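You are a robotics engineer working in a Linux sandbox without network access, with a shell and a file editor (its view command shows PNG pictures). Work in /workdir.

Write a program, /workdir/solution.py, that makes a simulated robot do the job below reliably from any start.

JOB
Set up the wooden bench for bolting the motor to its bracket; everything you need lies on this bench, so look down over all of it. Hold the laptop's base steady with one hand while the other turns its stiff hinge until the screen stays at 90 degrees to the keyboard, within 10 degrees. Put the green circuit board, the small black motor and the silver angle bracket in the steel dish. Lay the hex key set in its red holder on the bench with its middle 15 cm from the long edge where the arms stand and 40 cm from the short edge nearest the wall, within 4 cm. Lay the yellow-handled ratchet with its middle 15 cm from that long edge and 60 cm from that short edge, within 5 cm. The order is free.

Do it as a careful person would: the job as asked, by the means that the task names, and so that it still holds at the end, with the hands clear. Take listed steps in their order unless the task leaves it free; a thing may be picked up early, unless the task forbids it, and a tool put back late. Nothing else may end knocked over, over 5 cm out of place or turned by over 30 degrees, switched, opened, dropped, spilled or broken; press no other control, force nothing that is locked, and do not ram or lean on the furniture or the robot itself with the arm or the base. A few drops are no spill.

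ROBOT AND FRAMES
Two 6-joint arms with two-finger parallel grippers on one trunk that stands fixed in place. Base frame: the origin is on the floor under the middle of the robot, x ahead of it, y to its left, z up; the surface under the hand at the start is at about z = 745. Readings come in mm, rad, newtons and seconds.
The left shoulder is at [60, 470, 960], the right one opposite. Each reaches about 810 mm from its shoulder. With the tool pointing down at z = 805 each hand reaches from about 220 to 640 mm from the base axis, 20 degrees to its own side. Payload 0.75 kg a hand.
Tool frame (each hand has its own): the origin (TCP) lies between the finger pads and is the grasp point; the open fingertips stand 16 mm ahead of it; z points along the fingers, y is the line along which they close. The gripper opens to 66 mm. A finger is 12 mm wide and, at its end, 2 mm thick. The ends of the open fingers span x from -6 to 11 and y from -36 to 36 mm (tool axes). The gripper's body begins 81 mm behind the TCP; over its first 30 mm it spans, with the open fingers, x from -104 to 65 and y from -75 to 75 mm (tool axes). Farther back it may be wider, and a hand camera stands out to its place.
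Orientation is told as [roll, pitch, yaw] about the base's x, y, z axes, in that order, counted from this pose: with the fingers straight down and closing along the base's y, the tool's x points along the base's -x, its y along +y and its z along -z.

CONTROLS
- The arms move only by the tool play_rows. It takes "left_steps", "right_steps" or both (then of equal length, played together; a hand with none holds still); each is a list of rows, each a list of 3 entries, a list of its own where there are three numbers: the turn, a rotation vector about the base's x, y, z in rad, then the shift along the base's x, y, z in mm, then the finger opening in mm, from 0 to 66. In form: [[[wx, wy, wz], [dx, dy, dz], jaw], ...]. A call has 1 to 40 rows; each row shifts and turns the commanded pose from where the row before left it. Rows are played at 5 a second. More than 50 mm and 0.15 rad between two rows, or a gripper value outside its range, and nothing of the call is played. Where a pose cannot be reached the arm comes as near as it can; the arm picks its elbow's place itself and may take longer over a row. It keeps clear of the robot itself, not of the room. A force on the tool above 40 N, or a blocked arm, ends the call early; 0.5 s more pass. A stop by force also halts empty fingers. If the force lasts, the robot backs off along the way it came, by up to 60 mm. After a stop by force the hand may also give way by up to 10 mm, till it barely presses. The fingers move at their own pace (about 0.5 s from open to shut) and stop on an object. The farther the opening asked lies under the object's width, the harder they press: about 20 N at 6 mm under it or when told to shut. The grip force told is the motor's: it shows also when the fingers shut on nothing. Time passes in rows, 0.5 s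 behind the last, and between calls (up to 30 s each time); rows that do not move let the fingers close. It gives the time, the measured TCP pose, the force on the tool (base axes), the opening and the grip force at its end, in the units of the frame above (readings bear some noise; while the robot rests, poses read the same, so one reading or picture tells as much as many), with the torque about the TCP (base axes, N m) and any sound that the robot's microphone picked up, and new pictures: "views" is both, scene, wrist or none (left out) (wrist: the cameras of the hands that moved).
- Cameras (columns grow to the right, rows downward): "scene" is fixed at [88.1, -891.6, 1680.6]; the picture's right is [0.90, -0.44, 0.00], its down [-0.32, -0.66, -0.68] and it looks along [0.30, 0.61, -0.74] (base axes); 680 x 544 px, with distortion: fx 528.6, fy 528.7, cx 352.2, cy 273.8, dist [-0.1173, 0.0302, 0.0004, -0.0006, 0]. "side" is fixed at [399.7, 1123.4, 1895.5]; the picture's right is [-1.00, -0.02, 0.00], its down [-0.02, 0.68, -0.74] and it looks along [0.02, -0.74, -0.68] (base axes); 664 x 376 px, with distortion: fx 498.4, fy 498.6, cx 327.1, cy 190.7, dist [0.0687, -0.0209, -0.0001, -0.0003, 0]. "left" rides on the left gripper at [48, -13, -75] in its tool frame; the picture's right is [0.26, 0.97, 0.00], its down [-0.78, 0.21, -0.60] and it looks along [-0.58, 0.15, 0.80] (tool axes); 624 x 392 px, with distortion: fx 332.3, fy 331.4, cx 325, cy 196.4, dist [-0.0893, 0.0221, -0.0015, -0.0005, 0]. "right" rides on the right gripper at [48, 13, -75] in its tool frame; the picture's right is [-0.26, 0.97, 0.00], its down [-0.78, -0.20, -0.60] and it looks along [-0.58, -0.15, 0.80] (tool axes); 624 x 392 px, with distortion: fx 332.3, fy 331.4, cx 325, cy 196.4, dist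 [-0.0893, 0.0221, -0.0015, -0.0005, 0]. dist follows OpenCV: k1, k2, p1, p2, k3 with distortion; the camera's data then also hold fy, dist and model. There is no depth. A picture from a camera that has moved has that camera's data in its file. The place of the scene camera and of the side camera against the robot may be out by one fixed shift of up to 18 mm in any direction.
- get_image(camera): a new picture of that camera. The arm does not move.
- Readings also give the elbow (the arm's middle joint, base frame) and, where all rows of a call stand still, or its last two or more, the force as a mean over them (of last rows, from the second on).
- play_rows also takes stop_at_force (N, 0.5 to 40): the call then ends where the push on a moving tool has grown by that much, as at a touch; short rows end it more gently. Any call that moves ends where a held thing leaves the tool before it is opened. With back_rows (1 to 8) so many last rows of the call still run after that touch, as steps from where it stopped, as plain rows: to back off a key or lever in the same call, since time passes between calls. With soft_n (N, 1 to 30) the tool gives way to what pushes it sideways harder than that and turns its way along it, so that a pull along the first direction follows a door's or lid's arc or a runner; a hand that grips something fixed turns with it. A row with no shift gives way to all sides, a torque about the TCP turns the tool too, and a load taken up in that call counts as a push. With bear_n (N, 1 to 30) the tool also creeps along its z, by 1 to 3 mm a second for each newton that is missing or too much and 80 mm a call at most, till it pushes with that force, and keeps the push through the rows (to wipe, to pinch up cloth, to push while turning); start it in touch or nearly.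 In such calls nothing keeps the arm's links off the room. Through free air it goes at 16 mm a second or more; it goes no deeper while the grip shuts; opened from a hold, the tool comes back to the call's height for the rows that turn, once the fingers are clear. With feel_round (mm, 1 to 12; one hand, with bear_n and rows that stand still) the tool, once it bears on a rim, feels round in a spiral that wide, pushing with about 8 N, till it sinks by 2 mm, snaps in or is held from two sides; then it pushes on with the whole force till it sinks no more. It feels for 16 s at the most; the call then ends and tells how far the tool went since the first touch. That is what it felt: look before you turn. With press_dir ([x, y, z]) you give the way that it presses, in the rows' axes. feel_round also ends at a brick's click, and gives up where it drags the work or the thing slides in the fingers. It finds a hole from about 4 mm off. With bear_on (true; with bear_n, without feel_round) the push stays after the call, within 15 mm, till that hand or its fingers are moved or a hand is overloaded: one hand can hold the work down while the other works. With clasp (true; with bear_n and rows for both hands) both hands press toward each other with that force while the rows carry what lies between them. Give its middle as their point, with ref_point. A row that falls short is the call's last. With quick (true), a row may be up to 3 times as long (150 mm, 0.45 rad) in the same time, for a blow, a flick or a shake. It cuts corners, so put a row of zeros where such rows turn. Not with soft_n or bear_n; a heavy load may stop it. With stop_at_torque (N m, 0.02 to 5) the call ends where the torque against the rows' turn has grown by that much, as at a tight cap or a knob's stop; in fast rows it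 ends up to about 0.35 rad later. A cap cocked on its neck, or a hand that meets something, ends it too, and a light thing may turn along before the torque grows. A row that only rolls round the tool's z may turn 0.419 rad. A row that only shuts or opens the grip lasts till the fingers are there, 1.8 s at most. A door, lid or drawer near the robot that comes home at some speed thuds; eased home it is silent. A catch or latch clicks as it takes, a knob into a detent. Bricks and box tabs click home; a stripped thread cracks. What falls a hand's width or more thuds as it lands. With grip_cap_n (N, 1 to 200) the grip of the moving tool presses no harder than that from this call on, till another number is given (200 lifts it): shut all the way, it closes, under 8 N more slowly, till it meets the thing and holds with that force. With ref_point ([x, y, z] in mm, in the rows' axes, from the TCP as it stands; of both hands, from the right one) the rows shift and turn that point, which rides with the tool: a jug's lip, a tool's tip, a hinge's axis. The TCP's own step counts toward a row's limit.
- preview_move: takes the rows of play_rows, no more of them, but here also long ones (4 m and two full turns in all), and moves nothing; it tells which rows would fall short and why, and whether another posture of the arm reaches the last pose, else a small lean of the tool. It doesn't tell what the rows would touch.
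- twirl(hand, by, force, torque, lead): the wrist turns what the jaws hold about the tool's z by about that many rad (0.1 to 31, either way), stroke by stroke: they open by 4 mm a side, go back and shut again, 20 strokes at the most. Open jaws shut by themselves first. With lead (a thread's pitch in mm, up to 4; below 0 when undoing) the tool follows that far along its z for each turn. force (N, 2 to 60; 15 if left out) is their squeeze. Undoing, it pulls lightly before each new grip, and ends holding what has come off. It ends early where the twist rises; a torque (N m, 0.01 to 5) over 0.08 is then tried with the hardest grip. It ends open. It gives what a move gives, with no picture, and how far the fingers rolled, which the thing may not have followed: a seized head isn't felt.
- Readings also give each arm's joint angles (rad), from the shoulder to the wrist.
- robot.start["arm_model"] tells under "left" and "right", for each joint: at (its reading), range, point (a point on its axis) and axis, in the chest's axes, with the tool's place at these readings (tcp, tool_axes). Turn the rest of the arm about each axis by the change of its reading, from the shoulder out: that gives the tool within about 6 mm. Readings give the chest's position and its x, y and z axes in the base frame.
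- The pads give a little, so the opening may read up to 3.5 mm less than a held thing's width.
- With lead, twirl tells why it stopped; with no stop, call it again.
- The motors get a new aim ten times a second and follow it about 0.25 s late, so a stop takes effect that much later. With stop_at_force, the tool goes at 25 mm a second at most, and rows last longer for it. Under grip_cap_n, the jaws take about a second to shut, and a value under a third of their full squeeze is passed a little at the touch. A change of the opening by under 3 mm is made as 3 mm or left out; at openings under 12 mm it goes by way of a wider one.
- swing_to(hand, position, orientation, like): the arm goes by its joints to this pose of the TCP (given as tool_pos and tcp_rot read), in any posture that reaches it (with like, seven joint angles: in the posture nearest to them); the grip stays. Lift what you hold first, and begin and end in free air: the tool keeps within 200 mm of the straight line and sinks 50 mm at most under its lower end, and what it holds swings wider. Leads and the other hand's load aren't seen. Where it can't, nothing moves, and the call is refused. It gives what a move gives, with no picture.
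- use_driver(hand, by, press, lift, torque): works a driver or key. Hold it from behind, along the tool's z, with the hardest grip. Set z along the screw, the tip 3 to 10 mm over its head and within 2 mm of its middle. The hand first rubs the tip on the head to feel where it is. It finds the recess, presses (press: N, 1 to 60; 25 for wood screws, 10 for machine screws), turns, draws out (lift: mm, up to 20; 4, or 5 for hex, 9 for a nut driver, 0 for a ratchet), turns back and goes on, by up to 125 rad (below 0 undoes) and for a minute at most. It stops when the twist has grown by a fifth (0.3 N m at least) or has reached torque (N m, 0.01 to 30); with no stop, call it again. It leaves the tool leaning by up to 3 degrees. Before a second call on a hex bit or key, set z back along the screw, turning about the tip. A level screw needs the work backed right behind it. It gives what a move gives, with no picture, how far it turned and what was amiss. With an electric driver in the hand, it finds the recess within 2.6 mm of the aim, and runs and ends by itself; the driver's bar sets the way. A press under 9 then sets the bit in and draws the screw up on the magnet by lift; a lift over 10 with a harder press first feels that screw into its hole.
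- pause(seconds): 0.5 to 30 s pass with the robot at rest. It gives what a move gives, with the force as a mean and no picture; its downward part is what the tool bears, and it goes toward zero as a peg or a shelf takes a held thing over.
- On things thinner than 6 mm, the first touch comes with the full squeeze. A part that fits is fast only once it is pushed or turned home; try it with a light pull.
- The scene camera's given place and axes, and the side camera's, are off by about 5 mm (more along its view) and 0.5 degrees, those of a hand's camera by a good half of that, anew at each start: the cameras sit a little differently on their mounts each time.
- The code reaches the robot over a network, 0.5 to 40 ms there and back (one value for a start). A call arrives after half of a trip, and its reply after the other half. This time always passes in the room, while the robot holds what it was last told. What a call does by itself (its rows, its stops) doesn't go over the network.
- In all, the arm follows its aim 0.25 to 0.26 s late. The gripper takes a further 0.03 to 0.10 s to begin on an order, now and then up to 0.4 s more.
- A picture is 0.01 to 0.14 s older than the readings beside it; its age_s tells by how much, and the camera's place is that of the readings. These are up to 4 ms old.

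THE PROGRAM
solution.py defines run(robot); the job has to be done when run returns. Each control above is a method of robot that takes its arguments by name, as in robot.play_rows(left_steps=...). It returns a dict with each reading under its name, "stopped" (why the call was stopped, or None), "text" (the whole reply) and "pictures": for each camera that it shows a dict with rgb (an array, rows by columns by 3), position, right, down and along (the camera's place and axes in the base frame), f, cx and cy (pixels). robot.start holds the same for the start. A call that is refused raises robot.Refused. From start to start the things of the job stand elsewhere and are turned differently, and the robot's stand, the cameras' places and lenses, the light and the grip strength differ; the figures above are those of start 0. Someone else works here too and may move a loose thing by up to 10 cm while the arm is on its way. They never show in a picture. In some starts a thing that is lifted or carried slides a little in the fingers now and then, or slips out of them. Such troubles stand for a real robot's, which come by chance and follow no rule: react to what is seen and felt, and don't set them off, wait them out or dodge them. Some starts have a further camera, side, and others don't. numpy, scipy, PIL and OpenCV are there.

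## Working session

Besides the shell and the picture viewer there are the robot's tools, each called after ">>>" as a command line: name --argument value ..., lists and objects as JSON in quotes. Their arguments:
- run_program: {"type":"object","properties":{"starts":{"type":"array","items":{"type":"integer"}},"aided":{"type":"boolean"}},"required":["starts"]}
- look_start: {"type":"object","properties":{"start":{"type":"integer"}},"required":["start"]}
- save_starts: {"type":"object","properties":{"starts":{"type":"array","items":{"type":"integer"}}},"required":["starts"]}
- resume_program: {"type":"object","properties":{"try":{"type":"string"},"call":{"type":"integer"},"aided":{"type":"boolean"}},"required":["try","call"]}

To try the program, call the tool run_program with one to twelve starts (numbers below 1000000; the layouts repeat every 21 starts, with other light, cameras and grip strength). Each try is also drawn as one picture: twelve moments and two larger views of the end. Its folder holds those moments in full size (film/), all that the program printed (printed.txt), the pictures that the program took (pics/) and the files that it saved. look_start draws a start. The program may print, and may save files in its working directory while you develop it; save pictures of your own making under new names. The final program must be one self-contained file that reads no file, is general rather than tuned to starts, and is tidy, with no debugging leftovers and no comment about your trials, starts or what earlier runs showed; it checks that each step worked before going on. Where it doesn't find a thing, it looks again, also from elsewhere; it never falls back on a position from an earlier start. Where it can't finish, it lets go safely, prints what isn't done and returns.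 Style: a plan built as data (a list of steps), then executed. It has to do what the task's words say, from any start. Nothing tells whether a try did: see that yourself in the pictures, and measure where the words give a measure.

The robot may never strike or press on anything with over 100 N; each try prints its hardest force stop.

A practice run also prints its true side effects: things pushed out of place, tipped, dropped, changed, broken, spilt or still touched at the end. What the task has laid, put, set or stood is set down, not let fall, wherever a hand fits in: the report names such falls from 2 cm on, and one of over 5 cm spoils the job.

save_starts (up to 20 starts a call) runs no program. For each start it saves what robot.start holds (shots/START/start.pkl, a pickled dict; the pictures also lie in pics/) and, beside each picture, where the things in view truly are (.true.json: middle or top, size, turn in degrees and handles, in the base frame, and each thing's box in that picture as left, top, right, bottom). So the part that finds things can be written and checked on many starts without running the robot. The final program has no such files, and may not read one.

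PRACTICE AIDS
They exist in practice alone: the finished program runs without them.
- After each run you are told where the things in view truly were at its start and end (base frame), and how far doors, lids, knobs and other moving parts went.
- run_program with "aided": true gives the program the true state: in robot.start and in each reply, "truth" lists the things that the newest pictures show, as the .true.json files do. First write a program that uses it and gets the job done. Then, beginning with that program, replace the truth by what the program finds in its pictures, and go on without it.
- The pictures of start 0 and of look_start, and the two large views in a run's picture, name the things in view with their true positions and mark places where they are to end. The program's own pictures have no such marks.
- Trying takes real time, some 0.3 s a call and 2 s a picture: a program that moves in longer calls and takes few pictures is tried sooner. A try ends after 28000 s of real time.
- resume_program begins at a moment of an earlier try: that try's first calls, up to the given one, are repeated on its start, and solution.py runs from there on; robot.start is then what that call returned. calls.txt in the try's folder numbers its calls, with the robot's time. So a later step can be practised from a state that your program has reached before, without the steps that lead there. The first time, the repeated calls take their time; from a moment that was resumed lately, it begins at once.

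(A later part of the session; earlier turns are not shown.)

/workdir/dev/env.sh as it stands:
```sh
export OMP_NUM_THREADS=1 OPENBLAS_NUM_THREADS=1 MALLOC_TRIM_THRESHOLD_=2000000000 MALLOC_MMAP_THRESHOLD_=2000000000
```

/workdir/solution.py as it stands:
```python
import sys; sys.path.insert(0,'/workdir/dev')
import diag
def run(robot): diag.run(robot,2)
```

```bash
cd /workdir && cp dev/solution_024.py solution.py; cut -c1-230 runs/027_start290/log.txt | head -90
```

```text
[6 11s]  measure lap:2,-10,0°,lid131/130
[6 11s] furniture 2 ben:3,-10,0° lap:2,-10,0°,lid131/130
[8 61s]   calibrate l 0.80 J[-0.1  0.8 -0.8  0.3  1.2  0.9] B[ 0. -5. -0.] [-3.5  2.9  1.1] ben:0,-10,-0° lap:1,-8,0°,lid131/130
[11 72s]   calibrate r 0.57 J[ 1.2  0.1 -0.3 -3.6  1.  -1.9] B[-1. -6.  1.] [ 0.  -0.6 -2.2] ben:-0,-8,-0° lap:1,-7,0°,lid131/130
[11 72s] loose 4 dis:-1,-7,0° key:-1,-7,0° boa:-1,-7,0° rat:-1,-8,-1° mot:-1,-8,6° bra:-1,-8,-1°
[11 72s] lid holder right [533.  72. 776.] lean 50 spot [-103.3  210.     0. ] lean 80
[11 72s] move circuit board left final lean 14 roll 0 [291. 219.   0.] 90
[14 109s]   inspect l boa:-1,-9,-1° m 1.70 s 0.87 J[ 0.1  0.2 -0.2  0.5  1.3  1.2] B[ 3. -6.  3.]
[16 114s]   inspect l boa:-1,-9,-1° m 1.04 s 0.80 J[ 0.   0.2 -0.3  0.6  1.4  1.2] B[ 4. -5.  3.]
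[16 114s] !! turn the laptop's screen to 90 degrees: the circuit board lies otherwise than planned
[16 114s] lid holder right [533.  73. 776.] lean 50 spot [-103.3  210.     0. ] lean 80
[16 114s] move angle bracket left final lean 0 roll 0 [336.  24.   0.] 45
[18 127s]   inspect l bra:0,-10,0° m 1.70 s 0.76 J[ 0.2  0.2 -0.3  0.8  1.4  1.3] B[ 5. -5.  3.]
[20 132s]   inspect l bra:0,-10,0° m 1.56 s 0.69 J[ 0.1  0.2 -0.3  0.8  1.4  1.3] B[ 5. -5.  3.]
[25 141s]  took w 1.8 off [-5.   1.2 -4.1]
[34 158s]   inspect l bra:-0,-9,1° m 1.71 s 0.80 J[ 0.2  0.3 -0.2  0.7  1.5  1.4] B[ 5. -5.  4.]
[34 158s]  put ([335.0, 34.0, 760.0], 44.0, 0, [745.0, 775.0])
[34 158s] lid holder right [533.  72. 776.] lean 50 spot [-103.3  210.     0. ] lean 80
[34 158s] slide laptop left [-43. -52.   0.] [724. 452. 766.] lean 28 [ 0.4  0.1 -0.9] ([641.0, 296.0, 754.0], -130.0, 0, [745.0, 764.0])
[37 169s]  measure lap:0,-7,0°,lid130/130
[38 169s]   calibrate l 0.56 J[ 0.1  0.3 -0.6  0.8  1.4  1.4] B[ 5. -3.  4.] [-3.5  2.9  1.1] ben:-1,-9,-0° lap:-0,-7,1°,lid130/130
[43 204s]    STOP stopped in row 6 (left hand): the force on the tool passed its limit at 40 N (the readings are from after the 
[50 218s]    STOP stopped in row 6 (left hand): the force on the tool passed its limit at 40 N (the readings are from after the 
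[56 229s]    STOP stopped in row 3 (left hand): the force on the tool passed its limit at 40 N (the readings are from after the 
[59 235s]    STOP stopped in row 7 (left hand): the force on the tool passed its limit at 40 N (the readings are from after the 
[63 240s]  measure lap:0,-7,0°,lid135/135
[63 240s]  slid ([620.0, 272.0, 754.0], -129.0, 0, [745.0, 764.0])
[63 240s] lid holder right [558.  50. 775.] lean 55 spot [-103.3  210.     0. ] lean 80
[63 240s] slide laptop left [-24. -30.   0.] [704. 431. 767.] lean 20 [ 0.3 -0.  -0.9] ([620.0, 272.0, 754.0], -129.0, 0, [745.0, 764.0])
[66 270s]  measure lap:0,-7,0°,lid135/135
[67 270s]   calibrate l 0.38 J[ 0.1  0.4 -0.6  0.7  1.5  1.4] B[ 5. -3.  4.] [-3.5  2.9  1.1] ben:-1,-9,-0° lap:0,-7,0°,lid135/135
[82 320s]  measure lap:-0,-7,-0°,lid135/135
[82 320s]  slid ([596.0, 242.0, 754.0], -129.0, 0, [745.0, 764.0])
[82 320s] lid holder right [528.  64. 778.] lean 44 spot [-103.3  210.     0. ] lean 80
[86 353s]  measure lap:-0,-7,-0°,lid135/135
[87 353s]   calibrate r 0.51 J[ 0.8  0.3 -0.1 -3.5  0.9 -2.2] B[-1. -6.  1.] [ 0.  -0.6 -2.2] ben:-1,-9,-0° lap:-1,-7,-0°,lid135/135
[92 398s]   calibrate l 0.59 J[ 0.1  0.4 -0.5  0.7  1.5  1.2] B[ 5. -4.  3.] [-3.5  2.9  1.1] ben:-1,-9,-0° lap:-1,-7,-0°,lid135/135
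[95 406s]  measure lap:-1,-7,-0°,lid93/90
[102 446s]  measure lap:-1,-7,-0°,lid92/90
[102 446s] slide laptop left [36. 44. -0.] [447. 111. 772.] lean 20 [ 0.3  0.2 -0.9] ([596.0, 242.0, 754.0], -129.0, 0, [745.0, 764.0])
[106 477s]  measure lap:-1,-7,-0°,lid92/90
[107 477s]   calibrate l 0.41 J[ 0.1  0.3 -0.5  0.6  1.6  1.2] B[ 5. -4.  3.] [-3.5  2.9  1.1] ben:-1,-9,-0° lap:-1,-7,-0°,lid92/90
[122 527s]  measure lap:-1,-6,-0°,lid92/90
[122 527s]  slid ([634.0, 283.0, 754.0], -129.0, 0, [745.0, 764.0])
[122 527s] move circuit board left final lean 0 roll 0 [328. 369.   4.] 195
[124 560s]   inspect l boa:-1,-8,-1° m 1.80 s 0.88 J[ 0.   0.2 -0.3  0.7  1.5  1.2] B[ 3. -4.  3.]
[126 564s]   inspect l boa:-1,-8,-0° m 1.78 s 0.83 J[ 0.   0.1 -0.4  0.7  1.5  1.2] B[ 3. -4.  3.]
[131 573s]  took w 28.8 off [ 1.6 -1.3 -0.3]
[133 582s]   inspect l dis:1,-7,0° m 0.79 s 0.44 J[-0.1  0.1 -0.3  0.7  1.6  1.1] B[ 2. -4.  2.]
[141 596s]   inspect l dis:-5,-7,0° m 1.14 s 0.48 J[ 0.   0.1 -0.1  0.6  1.5  0.9] B[ 1. -4.  1.]
[141 596s]  put ([329.0, 376.0, 760.0], -165.0, 4, [749.0, 770.0])
[141 596s] move motor left final lean 27 roll 0 [317. 408.   4.] 194
[144 619s]   inspect l mot:-3,-7,3° m 1.81 s 0.64 J[-0.1 -0.2 -0.   0.5  1.4  0.9] B[ 1. -5.  1.]
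[146 622s]   inspect l mot:-3,-7,1° m 1.76 s 0.58 J[-0.1 -0.2 -0.   0.6  1.4  0.9] B[ 1. -6.  1.]
[152 633s]  took w 33.5 off [-3.3 -0.7 -0.8]
[154 649s]   inspect l dis:-4,-8,0° m 1.02 s 0.75 J[-0.2 -0.2  0.1  0.7  1.5  0.8] B[-0. -6. -0.]
[163 666s]   inspect l dis:-5,-7,0° m 1.48 s 0.86 J[-0.1 -0.2  0.2  0.8  1.5  0.8] B[ 0. -6. -3.]
[163 666s]  put ([328.0, 416.0, 779.0], 104.0, 3, [749.0, 809.0])
[163 666s] move angle bracket left final lean 0 roll 0 [323. 366.  22.] 284
[165 674s]   inspect l bra:-2,-6,1° m 1.73 s 0.79 J[-0.3 -0.5  0.2  0.6  1.9  1.2] B[ 1. -6. -3.]
[167 678s]   inspect l bra:-2,-5,1° m 1.58 s 0.80 J[-0.3 -0.5  0.2  0.6  1.9  1.2] B[ 1. -6. -3.]
[172 688s]  took w 1.8 off [ 1.2  2.5 -1.2]
[174 700s]   inspect l dis:-4,-5,0° m 0.90 s 0.74 J[-0.3 -0.6  0.2  0.7  1.9  1.3] B[ 2. -7. -4.]
[182 714s]   inspect l dis:-4,-9,0° m 1.49 s 0.63 J[-0.3 -0.8  0.3  1.1  1.9  1.2] B[ 2. -8. -4.]
[182 714s]  put ([333.0, 378.0, 782.0], -79.0, 0, [767.0, 797.0])
[182 714s] move hex key set left final lean 27 roll 0 [353. 133.   0.] 315
[184 730s]   inspect l key:-2,-7,2° m 1.57 s 0.65 J[-0.4 -0.7  0.4  1.   1.9  1.1] B[ 3. -7. -4.]
[186 733s]   inspect l key:-2,-7,2° m 1.51 s 0.57 J[-0.4 -0.7  0.4  1.   1.9  1. ] B[ 3. -7. -4.]
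[191 742s]  took w 35.5 off [-0.4 -0.8  1. ]
[201 759s]   inspect l key:0,-8,1° m 1.66 s 0.63 J[-0.5 -0.8  0.4  0.9  1.9  1.1] B[ 3. -7. -4.]
[201 759s]  put ([353.0, 141.0, 759.0], 134.0, 0, [745.0, 773.0])
[201 759s] slide ratchet right [-60. -36.   0.] [ 630. -129.  764.] lean 44 [ 0.7  0.1 -0.7] ([629.0, -133.0, 761.0], -45.0, 0, [745.0, 777.0])
[205 769s]  measure rat:-1,-9,-2°
[206 769s]   calibrate r 0.32 J[ 1.   0.5 -0.6 -3.6  1.  -2.1] B[-1. -6.  1.] [ 0.  -0.6 -2.2] ben:-0,-8,-0° lap:-3,-5,-0°,lid92/90
[220 796s]  measure rat:-2,-4,-3°
[220 796s]  slid ([563.0, -176.0, 761.0], -16.0, 0, [745.0, 777.0])
[220 796s] move ratchet right final lean 27 roll 0 [495.  -8.   0.] 15
[222 806s]   inspect r rat:-3,-7,-1° m 0.84 s 0.55 J[ 1.   0.5 -0.6 -3.5  1.  -2.2] B[-1. -6.  2.]
[224 813s]   inspect r rat:-4,-7,-1° m 0.84 s 0.55 J[ 1.   0.5 -0.6 -3.6  1.  -2.2] B[-1. -6.  2.]
[230 827s]  took w 22.3 off [ 1.5 -0.2 -0.6]
[239 842s]   inspect r rat:-7,-8,0° m 1.07 s 0.55 J[ 1.1  0.6 -0.5 -3.5  1.  -2.2] B[-1. -7.  2.]
[239 842s]  put ([501.0, 0.0, 761.0], 16.0, 0, [745.0, 777.0])
[242 850s]  measure lap:-3,-5,-0°,lid92/90
[244 850s]  measure key:-1,-8,1°
[246 850s]  measure rat:-6,-8,0°
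[246 850s] end; cpu 468 wall 2744
```

```bash
cd /workdir && grep -n -B3 -A2 STOP runs/027_start311/log.txt | cut -c1-230; echo; grep -n -B3 -A2 STOP runs/027_start332/log.txt | cut -c1-230; cat dev/cl.py; cat dev/sh.py
```

```text
21-[49 177s] slide laptop left [-43. -53.   0.] [720. 461. 765.] lean 35 [ 0.5  0.2 -0.8] ([641.0, 296.0, 754.0], -130.0, 0, [745.0, 764.0])
22-[52 188s]  measure lap:-2,3,1°,lid130/130
23-[53 188s]   calibrate l 0.30 J[-0.6  0.5 -1.3  0.7  2.1  0.4] B[-3.  2. -1.] [-4.1 -0.6  3.3] ben:-1,1,0° lap:-2,3,1°,lid130/130
24:[63 231s]    STOP stopped in row 6 (left hand): the force on the tool passed its limit at 40 N (the readings are from after the 
25:[69 242s]    STOP stopped in row 5 (left hand): the force on the tool passed its limit at 40 N (the readings are from after the 
26:[74 252s]    STOP stopped in row 7 (left hand): the force on the tool passed its limit at 40 N (the readings are from after the 
27:[78 260s]    STOP stopped in row 6 (left hand): the force on the tool passed its limit at 40 N (the readings are from after the 
28-[82 264s]  measure lap:-1,4,1°,lid134/135
29-[82 264s]  slid ([623.0, 276.0, 754.0], -129.0, 0, [745.0, 764.0])

21-[49 174s] slide laptop left [-43. -53.   0.] [722. 461. 766.] lean 28 [ 0.4  0.2 -0.9] ([641.0, 296.0, 754.0], -130.0, 0, [745.0, 764.0])
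22-[52 185s]  measure lap:-1,2,1°,lid130/130
23-[53 185s]   calibrate l 0.61 J[-0.1  0.3 -0.5  0.8  1.4  1.4] B[6. 3. 3.] [ 2.3  1.2 -4.4] ben:-2,1,0° lap:-1,2,1°,lid130/130
24:[63 227s]    STOP stopped in row 7 (left hand): the force on the tool passed its limit at 40 N (the readings are from after the 
25:[70 240s]    STOP stopped in row 3 (left hand): the force on the tool passed its limit at 40 N (the readings are from after the 
26:[74 248s]    STOP stopped in row 6 (left hand): the force on the tool passed its limit at 40 N (the readings are from after the 
27:[78 256s]    STOP stopped in row 4 (left hand): the force on the tool passed its limit at 40 N (the readings are from after the 
28-[82 260s]  measure lap:-0,3,0°,lid134/135
29-[82 260s]  slid ([618.0, 269.0, 754.0], -129.0, 0, [745.0, 764.0])
"""cl.py RUN side a b : readings of calls a..b"""
from sh import *
L,C,st=loadrun(sys.argv[1]); s=sys.argv[2]
for n in range(int(sys.argv[3]),int(sys.argv[4])+1):
    name,k,d=C[n-1]
    if name!='play_rows' or s+'_steps' not in k: print(n,name,list(k)); continue
    r=k[s+'_steps']
    print(n,len(r),'cmd',np.sum([x[1] for x in r],0),'jaw',r[0][2],'pos',np.array(d[s+'_tool_pos']),'F',np.array(d[s+'_force']),'w',d[s+'_grip_width'],'q',np.round(np.delete(d[s+'_joint angles'],2),2).tolist(),(d['stopped'] or '')[:40])
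"""sh.py RUN n n ... : draws the views logged at these call counts with the state that followed (b: before)"""
from diag import *
import diag
class Fake:
    def __init__(s,pics,start): s.pics=list(pics); s.start=start
    def get_image(s,camera): return {'pictures':s.pics.pop(0)}
def loadrun(run): return pickle.load(open(f'/workdir/runs/{run}/log.pkl','rb'))
def revive(e,start,which='work'):
    w=copy.deepcopy(e[which]); w.robot=Fake(e['pics'],start); S['T']={k:Thing(SH.get(k,PLATFORM),p) for k,p in e['truth'].items()}
    return w,[{h.side:h for h in w.hands}.get(a,a) if isinstance(a,str) else a for a in e['args']]
def views(e,w):
    H={h.side:h for h in w.hands}
    return [w.covered(View(p,H[c].mount,H[c]) if c in H else View(p,w.mounts[c])) for d in e['pics'] for c,p in d.items()]
if __name__=='__main__':
    ims=[];lab=[]
    for a in sys.argv[1:]:
        if '_' in a: L,C,st=loadrun(a); continue
        es=[e for e in L if e['n']==int(a.rstrip('bt'))]; e=es[-1]
        w,_=revive(e,st,'work' if a[-1]=='b' else 'after')
        for v in views(e,w): ims.append(draw(v,list(S['T'].values()) if a[-1]=='t' else w.known(),2)); lab.append(a)
    mont(ims,3 if len(ims)>4 else 2,'/workdir/dev/m.png',624,lab)
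```

View /workdir/runs/027_start290/film.png

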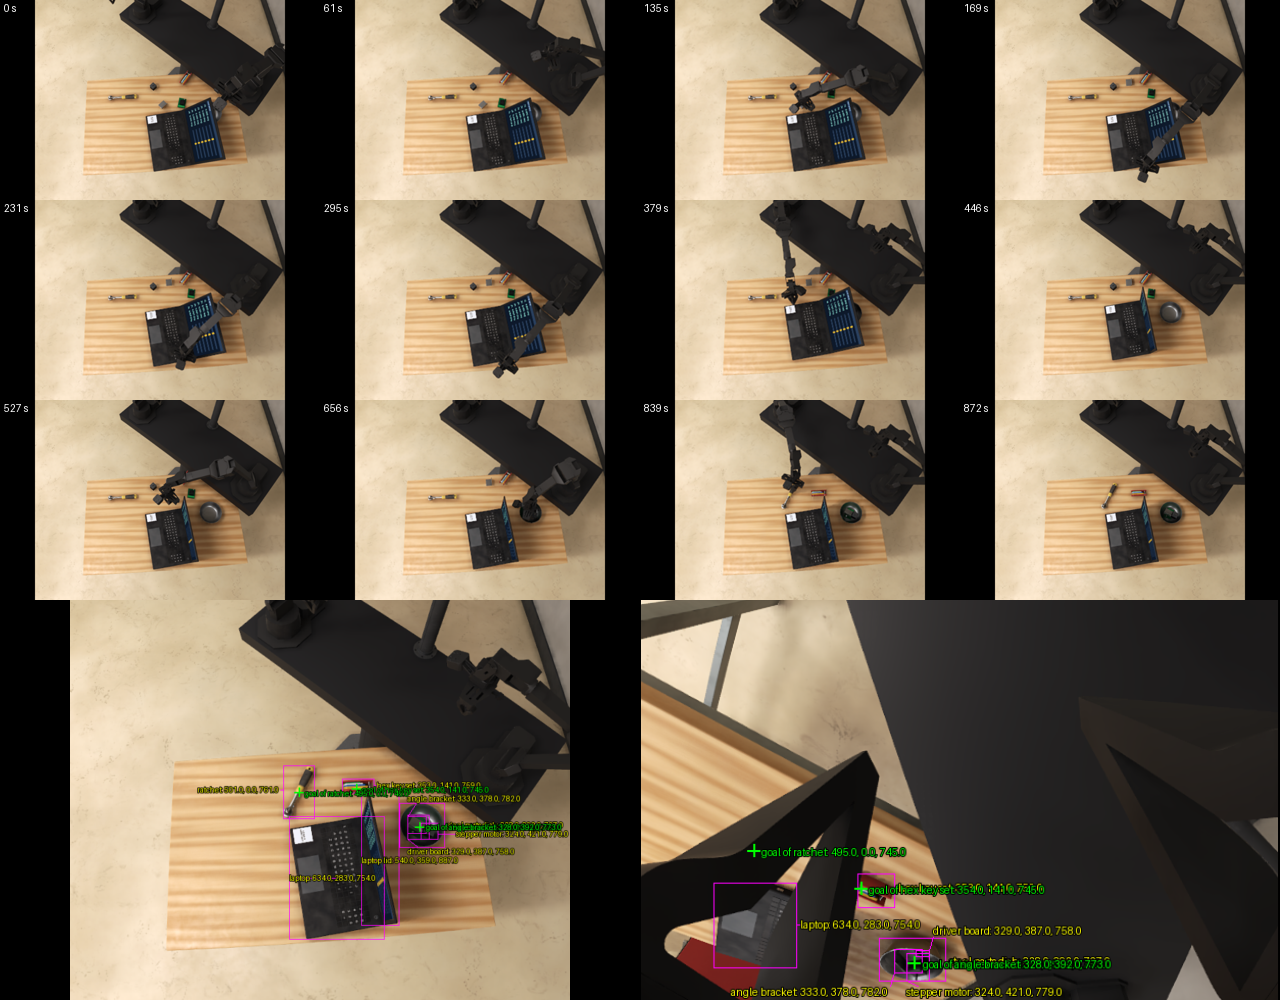

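```bash
cd /workdir/dev && . ./env.sh; python cl.py 027_start290 left 35 82 2>&1 | cut -c1-220; for r in 022_start17 022_start80 022_start101 022_start122 025_start248 026_start269; do echo $r; grep -E "slide laptop|STOP|slid " ../runs/$r/log.txt | cut -c1-170; done
```

```text
35 20 cmd [439.6 468.8 -55. ] jaw 0.0 pos [735.8 477.5 816.2] F [-29.9   0.9   2.8] w 0.0 q [0.03, 1.07, 0.7, -0.18, 0.92, 0.39] 
36 get_image ['camera']
37 get_image ['camera']
38 get_image ['camera']
39 7 cmd [ -5.3  -7.4 -30.5] jaw 0.0 pos [732.4 472.1 788.3] F [6.  0.3 4.8] w 0.0 q [0.05, 1.09, 0.76, -0.24, 0.83, 0.46] 
40 6 cmd [ 8.3  6.1 -5.4] jaw 0.0 pos [738.9 475.9 780.2] F [-18.3   0.3   5.7] w 0.0 q [0.04, 1.13, 0.71, -0.24, 0.82, 0.46] 
41 6 cmd [ -8.7  -5.2 -22.5] jaw 0.0 pos [733.8 474.9 763.7] F [-12.    3.2   5.2] w 0.0 q [0.05, 1.13, 0.76, -0.26, 0.78, 0.48] 
42 11 cmd [ -1.6 -13.6  23.1] jaw 0.0 pos [728.8 474.  768.1] F [34.2  3.3 -5.2] w 0.0 q [0.05, 1.1, 0.82, -0.27, 0.76, 0.51] 
43 7 cmd [ -5.7 -15.1   0.5] jaw 0.0 pos [725.7 473.8 770.2] F [-18.9   1.2   2. ] w 0.0 q [0.05, 1.08, 0.85, -0.29, 0.75, 0.53] stopped in row 6 (left hand): the force 
44 8 cmd [ -1.9 -19.7   6.6] jaw 0.0 pos [725.7 472.  771.1] F [ 8.9  6.2 -6.1] w 0.0 q [0.05, 1.07, 0.87, -0.28, 0.73, 0.52] 
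45 7 cmd [ -4.5 -14.5  -1.2] jaw 0.0 pos [723.7 469.9 772.6] F [24.5  8.9 -5.9] w 0.0 q [0.06, 1.06, 0.88, -0.3, 0.73, 0.54] 
46 7 cmd [ -3.9 -16.1  -1. ] jaw 0.0 pos [722.2 466.8 773.4] F [28.8 12.9 -6.9] w 0.0 q [0.06, 1.06, 0.89, -0.3, 0.74, 0.54] 
47 7 cmd [ -2.6 -16.2  -1.7] jaw 0.0 pos [721.1 463.  774.4] F [33.1 16.3 -3.7] w 0.0 q [0.07, 1.04, 0.91, -0.3, 0.72, 0.55] 
48 6 cmd [ -6.4 -10.7  -2.3] jaw 0.0 pos [718.1 454.4 776.8] F [35.7 17.4 -3. ] w 0.0 q [0.09, 1.03, 0.94, -0.32, 0.71, 0.56] 
49 8 cmd [ -4.8 -13.2   1. ] jaw 0.0 pos [713.8 445.7 778.8] F [17.5 20.5 -2.1] w 0.0 q [0.1, 1.0, 0.99, -0.32, 0.68, 0.59] 
50 8 cmd [-7.1 -8.1  2.7] jaw 0.0 pos [709.9 437.8 782.1] F [-15.1   0.8   0.1] w 0.0 q [0.11, 0.98, 1.01, -0.34, 0.68, 0.61] stopped in row 6 (left hand): the force 
51 7 cmd [-10.2 -12.4  -5.6] jaw 0.0 pos [708.9 438.1 781.7] F [35.4 -0.2 -2.4] w 0.2 q [0.12, 0.97, 1.04, -0.37, 0.65, 0.65] 
52 10 cmd [-15.5  -9.6 -26.6] jaw 0.0 pos [705.3 437.6 781.9] F [36.6  3.5  5.9] w 0.0 q [0.12, 0.96, 1.05, -0.36, 0.65, 0.65] 
53 7 cmd [-10.2 -11.3 -12.4] jaw 0.0 pos [701.5 436.7 782. ] F [13.5 12.2  9.7] w 0.0 q [0.12, 0.96, 1.07, -0.35, 0.66, 0.66] 
54 6 cmd [ -0.9 -10.1  -8.2] jaw 0.0 pos [702.1 435.3 781.5] F [25.2 12.3 20.5] w 0.0 q [0.13, 0.95, 1.09, -0.4, 0.64, 0.66] 
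55 7 cmd [ -8.3 -12.2  -9.9] jaw 0.0 pos [701.7 435.3 781.8] F [12.1 19.3 19.3] w 0.0 q [0.12, 0.95, 1.08, -0.39, 0.64, 0.67] 
56 7 cmd [ -9.4 -11.9 -11.5] jaw 0.0 pos [701.1 436.9 782.2] F [-2.5 -0.2 -0.3] w 0.0 q [0.12, 0.95, 1.09, -0.38, 0.64, 0.68] stopped in row 3 (left hand): the force 
57 9 cmd [ -7.5 -15.8 -20.1] jaw 0.0 pos [701.8 435.7 782. ] F [-4.3  6.6  7.8] w 0.0 q [0.12, 0.95, 1.07, -0.38, 0.65, 0.66] 
58 9 cmd [-12.6 -12.  -17.7] jaw 0.0 pos [701.8 435.4 781.9] F [ 6.3 11.8 10.8] w 0.0 q [0.12, 0.95, 1.08, -0.38, 0.65, 0.67] 
59 7 cmd [ -9.1 -12.2 -12.2] jaw 0.0 pos [701.1 436.1 782.2] F [-4.8  1.7 -0.3] w 0.0 q [0.12, 0.95, 1.08, -0.37, 0.65, 0.66] stopped in row 7 (left hand): the force 
60 6 cmd [13.1 19.6 -7.4] jaw 0.0 pos [716.3 453.  781.7] F [-26.6   1.6   4.8] w 0.0 q [0.08, 1.02, 0.93, -0.29, 0.74, 0.55] 
61 9 cmd [ 4.5 -3.  71.1] jaw 0.0 pos [715.9 453.6 820.7] F [ 0.3  0.9 -8.3] w 0.0 q [0.08, 0.96, 0.89, -0.26, 0.84, 0.5] 
62 get_image ['camera']
63 get_image ['camera']
64 7 cmd [ -5.7   4.  -27.2] jaw 0.0 pos [715.6 454.4 826.2] F [-20.   -0.6   1.7] w 0.0 q [0.02, 1.02, 0.74, 0.02, 1.0, -0.08] 
65 get_image ['camera']
66 get_image ['camera']
67 get_image ['camera']
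68 7 cmd [  2.1  -3.5 -30.3] jaw 0.0 pos [717.5 452.6 796.2] F [-13.9   0.9   4.1] w 0.0 q [0.03, 1.07, 0.74, 0.0, 0.95, -0.06] 
69 6 cmd [ -6.9   4.5 -26.5] jaw 0.0 pos [710.7 454.4 772.9] F [-11.4  -1.    4.3] w 0.0 q [0.02, 1.09, 0.78, 0.0, 0.91, -0.06] 
70 5 cmd [10.7  0.4  1.5] jaw 0.0 pos [719.8 454.8 771.7] F [-30.    0.8   4.6] w 0.0 q [0.02, 1.12, 0.72, 0.0, 0.92, -0.07] 
71 5 cmd [-3.1 -4.8  9.2] jaw 0.0 pos [715.5 454.8 765.1] F [32.5 -0.2 -3.8] w 0.0 q [0.02, 1.12, 0.75, 0.0, 0.91, -0.07] 
72 7 cmd [ -8.9 -12.5   1.9] jaw 0.0 pos [707.1 450.4 766.6] F [34.8  2.4 -6.4] w 0.0 q [0.03, 1.07, 0.85, -0.02, 0.85, -0.04] 
73 7 cmd [ -5.6 -14.8   0.6] jaw 0.0 pos [705.2 449.2 767.6] F [34.3  7.3 -8.6] w 0.0 q [0.04, 1.05, 0.88, -0.02, 0.83, -0.02] 
74 7 cmd [ -5.4 -14.9   1.1] jaw 0.0 pos [700.6 443.9 770.6] F [36.  10.8 -6.4] w 0.0 q [0.04, 1.03, 0.91, -0.02, 0.82, -0.03] 
75 6 cmd [ -5.  -13.5   0.5] jaw 0.0 pos [696.9 436.2 773.1] F [33.1 13.2 -5.2] w 0.0 q [0.06, 1.0, 0.95, -0.03, 0.81, -0.01] 
76 7 cmd [ -5.1 -14.1   0.6] jaw 0.0 pos [693.9 424.8 776.5] F [28.8 13.9 -2.6] w 0.0 q [0.08, 0.98, 0.98, -0.04, 0.79, 0.0] 
77 7 cmd [ -9.1 -10.6  -1.2] jaw 0.0 pos [688.3 413.4 779.9] F [21.2 13.1 -3.1] w 0.0 q [0.1, 0.95, 1.03, -0.03, 0.76, 0.03] 
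78 8 cmd [-8.  -4.3 -0.6] jaw 0.0 pos [681.5 404.9 782.5] F [33.6 10.  -2.1] w 0.0 q [0.12, 0.92, 1.09, -0.07, 0.73, 0.04] 
79 8 cmd [24.  52.1 -0.4] jaw 0.0 pos [695.  417.  783.3] F [-26.6   1.2   3.4] w 0.0 q [0.08, 0.99, 0.94, -0.0, 0.84, 0.0] 
80 9 cmd [ 4.1 -3.2 70.5] jaw 0.0 pos [693.8 418.1 823. ] F [ 1.1  0.4 -8.5] w 0.0 q [0.09, 0.94, 0.89, -0.02, 0.96, 0.01] 
81 get_image ['camera']
82 get_image ['camera']
022_start17
[46 150s] slide laptop left [-43. -53.   0.] [722. 463. 767.] lean 28 [ 0.4  0.2 -0.9] ([641.0, 296.0, 754.0], -130.0, 0, [745.0, 764.0])
[57 180s]    STOP stopped in row 5 (left hand): the force on the tool passed its limit at 40 N (the readings are from after the 
[61 184s] slide laptop left [-34. -41.   0.] [714. 451. 767.] lean 28 [ 0.5  0.1 -0.9] ([632.0, 283.0, 754.0], -130.0, 0, [745.0, 764.0])
[73 227s]    STOP stopped in row 9 (left hand): the force on the tool passed its limit at 40 N (the readings are from after the 
[78 233s] slide laptop left [-24. -30.   0.] [706. 443. 767.] lean 28 [ 0.5  0.1 -0.9] ([624.0, 275.0, 754.0], -129.0, 0, [745.0, 764.0])
[88 271s]    STOP stopped in row 8 (left hand): the force on the tool passed its limit at 40 N (the readings are from after the 
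[92 275s] slide laptop left [-24. -30.   0.] [700. 440. 768.] lean 20 [ 0.3 -0.  -0.9] ([619.0, 269.0, 754.0], -129.0, 0, [745.0, 764.0])
[105 320s]    STOP stopped in row 6 (left hand): the force on the tool passed its limit at 40 N (the readings are from after the 
[129 431s] slide laptop left [38. 48. -0.] [470. 114. 768.] lean 20 [ 0.3  0.2 -0.9] ([602.0, 248.0, 754.0], -129.0, 0, [745.0, 764.0])
[148 485s]    STOP stopped in row 4 (left hand): the arm was blocked (hand on something outside); the commanded pose is now the m
[167 542s]    STOP stopped in row 5 (left hand): the force on the tool passed its limit at 40 N (the readings are from after the 
[187 590s]    STOP stopped in row 6 (left hand): the force on the tool passed its limit at 40 N (the readings are from after the 
[247 710s]  slid ([569.0, -177.0, 761.0], -14.0, 0, [745.0, 777.0])
022_start80
[47 154s] slide laptop left [-43. -53.   0.] [723. 458. 766.] lean 35 [ 0.5  0.2 -0.8] ([641.0, 296.0, 754.0], -130.0, 0, [745.0, 764.0])
[57 178s]    STOP stopped in row 6 (left hand): the force on the tool passed its limit at 40 N (the readings are from after the 
[62 184s] slide laptop left [-43. -53.   0.] [719. 457. 767.] lean 28 [ 0.4  0.1 -0.9] ([637.0, 292.0, 754.0], -129.0, 0, [745.0, 764.0])
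[72 222s]    STOP stopped in row 5 (left hand): the force on the tool passed its limit at 40 N (the readings are from after the 
[77 228s] slide laptop left [-33. -41.   0.] [715. 455. 767.] lean 28 [ 0.4  0.1 -0.9] ([634.0, 289.0, 754.0], -129.0, 0, [745.0, 764.0])
[88 268s]    STOP stopped in row 5 (left hand): the force on the tool passed its limit at 40 N (the readings are from after the 
[92 272s] slide laptop left [-33. -42.   0.] [707. 446. 767.] lean 28 [ 0.5  0.1 -0.9] ([627.0, 281.0, 754.0], -129.0, 0, [745.0, 764.0])
[105 316s]    STOP stopped in row 6 (left hand): the force on the tool passed its limit at 40 N (the readings are from after the 
[109 320s] slide laptop left [-14. -18.   0.] [694. 431. 768.] lean 20 [ 0.3 -0.1 -0.9] ([611.0, 261.0, 754.0], -129.0, 0, [745.0, 764.0])
[125 366s]  slid ([589.0, 232.0, 754.0], -130.0, 0, [745.0, 764.0])
[145 474s] slide laptop left [52. 63. -0.] [455.  98. 768.] lean 20 [ 0.3  0.2 -0.9] ([589.0, 232.0, 754.0], -130.0, 0, [745.0, 764.0])
[165 533s]  slid ([637.0, 293.0, 754.0], -129.0, 0, [745.0, 764.0])
[262 770s]  slid ([572.0, -175.0, 761.0], -15.0, 0, [745.0, 777.0])
022_start101
[47 149s] slide laptop left [-43. -53.   0.] [722. 459. 767.] lean 28 [ 0.4  0.2 -0.9] ([641.0, 296.0, 754.0], -130.0, 0, [745.0, 764.0])
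[58 177s]    STOP stopped in row 6 (left hand): the force on the tool passed its limit at 40 N (the readings are from after the 
[62 181s] slide laptop left [-34. -41.   0.] [716. 449. 767.] lean 28 [ 0.5  0.1 -0.9] ([633.0, 285.0, 754.0], -130.0, 0, [745.0, 764.0])
[77 229s]    STOP stopped in row 7 (left hand): the force on the tool passed its limit at 40 N (the readings are from after the 
[82 234s] slide laptop left [-15. -18.   0.] [691. 420. 768.] lean 20 [ 0.3 -0.1 -0.9] ([605.0, 251.0, 754.0], -130.0, 0, [745.0, 764.0])
[98 280s]  slid ([586.0, 228.0, 754.0], -131.0, 0, [745.0, 764.0])
[118 386s] slide laptop left [56. 66. -0.] [450.  95. 768.] lean 20 [ 0.3  0.2 -0.9] ([586.0, 228.0, 754.0], -131.0, 0, [745.0, 764.0])
[140 443s]  slid ([663.0, 330.0, 754.0], -130.0, 0, [745.0, 764.0])
[237 673s]  slid ([580.0, -170.0, 761.0], -16.0, 0, [745.0, 777.0])
[336 966s]    STOP stopped in row 8 (right hand): the held thing left the tool; the commanded pose is now the measured one
022_start122
[46 147s] slide laptop left [-43. -53.   0.] [722. 462. 767.] lean 28 [ 0.4  0.2 -0.9] ([641.0, 296.0, 754.0], -130.0, 0, [745.0, 764.0])
[57 175s]    STOP stopped in row 3 (left hand): the force on the tool passed its limit at 40 N (the readings are from after the 
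[61 179s] slide laptop left [-43. -53.   0.] [715. 452. 767.] lean 28 [ 0.4  0.1 -0.9] ([633.0, 285.0, 754.0], -130.0, 0, [745.0, 764.0])
[75 225s]    STOP stopped in row 8 (left hand): the force on the tool passed its limit at 40 N (the readings are from after the 
[80 231s] slide laptop left [-15. -18.   0.] [692. 425. 768.] lean 20 [ 0.3 -0.1 -0.9] ([608.0, 254.0, 754.0], -130.0, 0, [745.0, 764.0])
[94 274s]  slid ([591.0, 232.0, 754.0], -130.0, 0, [745.0, 764.0])
[114 382s] slide laptop left [53. 63. -0.] [439. 113. 768.] lean 20 [ 0.3  0.2 -0.9] ([591.0, 232.0, 754.0], -130.0, 0, [745.0, 764.0])
[134 437s]  slid ([643.0, 288.0, 754.0], -131.0, 0, [745.0, 764.0])
[230 676s]  slid ([588.0, -174.0, 761.0], -12.0, 0, [745.0, 777.0])
025_start248
[45 128s] slide laptop left [-43. -53.   0.] [720. 461. 766.] lean 28 [ 0.4  0.2 -0.9] ([641.0, 296.0, 754.0], -130.0, 0, [745.0, 764.0])
[59 162s]    STOP stopped in row 8 (left hand): the force on the tool passed its limit at 40 N (the readings are from after the 
[63 170s]    STOP stopped in row 5 (left hand): the force on the tool passed its limit at 40 N (the readings are from after the 
[69 182s]    STOP stopped in row 3 (left hand): the force on the tool passed its limit at 40 N (the readings are from after the 
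[72 188s]    STOP stopped in row 7 (left hand): the force on the tool passed its limit at 40 N (the readings are from after the 
[75 192s]  slid ([612.0, 263.0, 754.0], -129.0, 0, [745.0, 764.0])
[75 192s] slide laptop left [-14. -18.   0.] [694. 430. 767.] lean 20 [ 0.3  0.1 -0.9] ([612.0, 263.0, 754.0], -129.0, 0, [745.0, 764.0])
[90 229s]  slid ([594.0, 240.0, 754.0], -129.0, 0, [745.0, 764.0])
[107 308s] slide laptop left [36. 45. -0.] [459. 107. 772.] lean 20 [ 0.3  0.2 -0.9] ([594.0, 240.0, 754.0], -129.0, 0, [745.0, 764.0])
[122 350s]    STOP stopped in row 5 (left hand): the arm was blocked (hand on something outside); the commanded pose is now the m
[129 362s]  slid ([633.0, 288.0, 754.0], -128.0, 0, [745.0, 764.0])
[225 576s]  slid ([698.0, -71.0, 761.0], -83.0, 0, [745.0, 777.0])
026_start269
[56 196s] slide laptop left [-43. -53.   0.] [720. 465. 766.] lean 28 [ 0.4  0.2 -0.9] ([641.0, 296.0, 754.0], -130.0, 0, [745.0, 764.0])
[71 250s]    STOP stopped in row 4 (left hand): the force on the tool passed its limit at 40 N (the readings are from after the 
[76 260s]    STOP stopped in row 5 (left hand): the force on the tool passed its limit at 40 N (the readings are from after the 
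[80 268s]    STOP stopped in row 7 (left hand): the force on the tool passed its limit at 40 N (the readings are from after the 
[85 277s]    STOP stopped in row 3 (left hand): the force on the tool passed its limit at 40 N (the readings are from after the 
[89 281s]  slid ([617.0, 267.0, 754.0], -129.0, 0, [745.0, 764.0])
[89 281s] slide laptop left [-24. -30.   0.] [698. 440. 767.] lean 20 [ 0.3 -0.  -0.9] ([617.0, 267.0, 754.0], -129.0, 0, [745.0, 764.0])
[108 351s]  slid ([606.0, 251.0, 754.0], -129.0, 0, [745.0, 764.0])
[128 473s] slide laptop left [28. 35. -0.] [474. 118. 772.] lean 20 [ 0.3  0.2 -0.9] ([606.0, 251.0, 754.0], -129.0, 0, [745.0, 764.0])
[146 541s]  slid ([630.0, 284.0, 754.0], -128.0, 0, [745.0, 764.0])
[244 796s]  slid ([579.0, -179.0, 761.0], -13.0, 0, [745.0, 777.0])
```

```bash
cd /workdir && grep -l -E "slipped|let fall" runs/02[0-7]*/printed.txt | wc -l; ls -d runs/02[0-7]* | wc -l; for f in runs/02[0-7]*/log.txt; do grep -H -B2 -E "has slipped" $f | cut -c1-190 | sed 's/runs\///; s/\/log.txt//' ; done | head -150
```

```text
17
70
020_start17-[97 418s]   inspect l key:-1,-0,0° m 1.08 s 0.68 J[-0.6 -0.1  0.   1.3  1.3  0.8] B[3. 2. 1.]
020_start17-[102 428s]    STOP stopped in row 7 (left hand): the held thing left the tool; the commanded pose is now the measured one
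020_start17:[102 428s] !! lay the hex key set at its place: what the left hand held has slipped
--
020_start17-[137 516s]   inspect r rat:-3,1,-0° m 0.75 s 0.65 J[ 1.  -0.1  0.1 -3.7  0.8 -2.2] B[ 1.  2. -1.]
020_start17-[142 529s]    STOP stopped in row 8 (right hand): the held thing left the tool; the commanded pose is now the measured one
020_start17:[142 529s] !! lay the ratchet at its place: what the right hand held has slipped
--
020_start17-[233 793s]  took w 22.3 off [-0.3  2.5  0.7]
020_start17-[234 802s]    STOP stopped in row 7 (right hand): the held thing left the tool; the commanded pose is now the measured one
020_start17:[234 802s] !! lay the ratchet at its place: what the right hand held has slipped
020_start38-[186 637s]   inspect r rat:-3,1,-1° m 0.79 s 0.46 J[ 0.9 -0.6  1.1 -3.7  0.3 -2.7] B[ 2.  6. -0.]
020_start38-[191 649s]    STOP stopped in row 8 (right hand): the held thing left the tool; the commanded pose is now the measured one
020_start38:[191 649s] !! lay the ratchet at its place: what the right hand held has slipped
021_start17-[337 1195s]   inspect r rat:-4,4,-0° m 1.16 s 0.58 J[ 1.3  0.2 -0.  -3.7  0.8 -1.8] B[ 4.  3. -0.]
021_start17-[342 1206s]    STOP stopped in row 8 (right hand): the held thing left the tool; the commanded pose is now the measured one
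021_start17:[342 1206s] !! lay the ratchet at its place: what the right hand held has slipped
--
021_start17-[389 1325s]   inspect r rat:0,-6,-1° m 1.16 s 0.43 J[ 0.8  0.1  0.2 -3.8  0.4 -2.2] B[ 3. -1.  0.]
021_start17-[394 1337s]    STOP stopped in row 8 (right hand): the held thing left the tool; the commanded pose is now the measured one
021_start17:[394 1337s] !! lay the ratchet at its place: what the right hand held has slipped
--
021_start17-[572 1993s]   inspect l mot:1,-0,-3° m 1.54 s 0.39 J[-0.4 -0.3  0.2  1.3  1.3  0.5] B[6. 2. 2.]
021_start17-[578 2004s]    STOP stopped in row 5 (left hand): the held thing left the tool; the commanded pose is now the measured one
021_start17:[578 2004s] !! put the motor in the dish: what the left hand held has slipped
021_start38-[366 1277s]  took w 14.3 off [-0.6  1.5  0.3]
021_start38-[368 1282s]    STOP stopped in row 8 (right hand): the held thing left the tool; the commanded pose is now the measured one
021_start38:[368 1282s] !! lay the ratchet at its place: what the right hand held has slipped
021_start59-[356 1200s]   inspect r rat:-3,2,-0° m 1.15 s 0.54 J[ 0.9  0.2  0.  -3.7  0.7 -2.2] B[1. 5. 1.]
021_start59-[361 1212s]    STOP stopped in row 8 (right hand): the held thing left the tool; the commanded pose is now the measured one
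021_start59:[361 1212s] !! lay the ratchet at its place: what the right hand held has slipped
022_start101-[331 954s]   inspect r rat:-0,-4,0° m 1.08 s 0.35 J[ 0.9  0.3  0.3 -3.8  0.3 -2.3] B[0. 4. 2.]
022_start101-[336 966s]    STOP stopped in row 8 (right hand): the held thing left the tool; the commanded pose is now the measured one
022_start101:[336 966s] !! lay the ratchet at its place: what the right hand held has slipped
025_start236-[44 176s]   calibrate r 0.60 J[ 1.7 -0.4  0.8 -3.9 -1.4 -2.4] B[-1.  1. -3.] [ 3.5 -0.6  1.1] ben:0,-1,0° lap:1,-2,1°,lid93/90
025_start236-[44 176s] loose 3 boa:-0,-0,-0°
025_start236:[44 176s] !! put the circuit board in the dish: what the left hand held has slipped
025_start238-[32 151s]   inspect l boa:-4,2,1° m 1.75 s 0.81 J[ 1.  -0.8  0.9 -1.5 -2.1 -1.3] B[-7.  0. -2.]
025_start238-[37 161s]    STOP stopped in row 7 (left hand): the held thing left the tool; the commanded pose is now the measured one
025_start238:[37 161s] !! put the circuit board in the dish: what the left hand held has slipped
026_start265-[134 416s]  took w 35.5 off [ 0.2 -0.  -0.6]
026_start265-[135 418s]    STOP stopped in row 5 (left hand): the held thing left the tool; the commanded pose is now the measured one
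026_start265:[135 418s] !! lay the hex key set at its place: what the left hand held has slipped
026_start267-[38 186s]  took w 30.5 off [ 1.8 -1.1  0.1]
026_start267-[39 193s]    STOP stopped in row 8 (left hand): the held thing left the tool; the commanded pose is now the measured one
026_start267:[39 193s] !! put the circuit board in the dish: what the left hand held has slipped
026_start268-[141 441s]   inspect l key:-4,1,-1° m 1.15 s 0.35 J[ 0.3 -0.2  0.9 -2.4  1.2  1.2] B[ 4. -2. -3.]
026_start268-[146 451s]    STOP stopped in row 7 (left hand): the held thing left the tool; the commanded pose is now the measured one
026_start268:[146 451s] !! lay the hex key set at its place: what the left hand held has slipped
--
026_start268-[180 559s]   inspect r rat:8,-1,-0° m 1.20 s 0.43 J[ 3.1  0.2  0.3 -7.  -1.3  0.7] B[ 6. -1.  4.]
026_start268-[185 571s]    STOP stopped in row 8 (right hand): the held thing left the tool; the commanded pose is now the measured one
026_start268:[185 571s] !! lay the ratchet at its place: what the right hand held has slipped
026_start271-[141 457s]  took w 22.4 off [ 0.2  0.9 -0.1]
026_start271-[142 459s]    STOP stopped in row 4 (right hand): the held thing left the tool; the commanded pose is now the measured one
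026_start271:[142 459s] !! lay the ratchet at its place: what the right hand held has slipped
027_start275-[60 260s]  took w 29.0 off [-2.9  0.7 -0.7]
027_start275-[61 263s]    STOP stopped in row 5 (left hand): the held thing left the tool; the commanded pose is now the measured one
027_start275:[61 263s] !! put the circuit board in the dish: what the left hand held has slipped
027_start276-[51 260s]   calibrate r 0.66 J[ 0.8  0.2 -0.3 -2.2  1.3 -2.5] B[ 1. -1.  1.] [-0.6 -1.2  2.2] ben:-0,-2,-0° lap:0,-4,-0°,lid93/90
027_start276-[51 260s] loose 4 boa:-1,-0,1°
027_start276:[51 260s] !! put the circuit board in the dish: what the left hand held has slipped
027_start280-[58 274s] loose 6 circuit board:none
027_start280-[61 293s]   inspect l dis:-2,2,0° m 1.64 s 0.29 J[ 0.6 -0.2 -0.  -1.7 -1.9 -1.3] B[-9. -1. -3.]
027_start280:[61 293s] !! put the circuit board in the dish: what the left hand held has slipped
027_start283-[151 501s]   inspect r rat:-4,-6,0° m 1.26 s 0.51 J[-0.4 -0.1  0.1  1.2  0.2  0.6] B[ -1. -10.  -1.]
027_start283-[156 512s]    STOP stopped in row 7 (right hand): the held thing left the tool; the commanded pose is now the measured one
027_start283:[156 512s] !! lay the ratchet at its place: what the right hand held has slipped
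```

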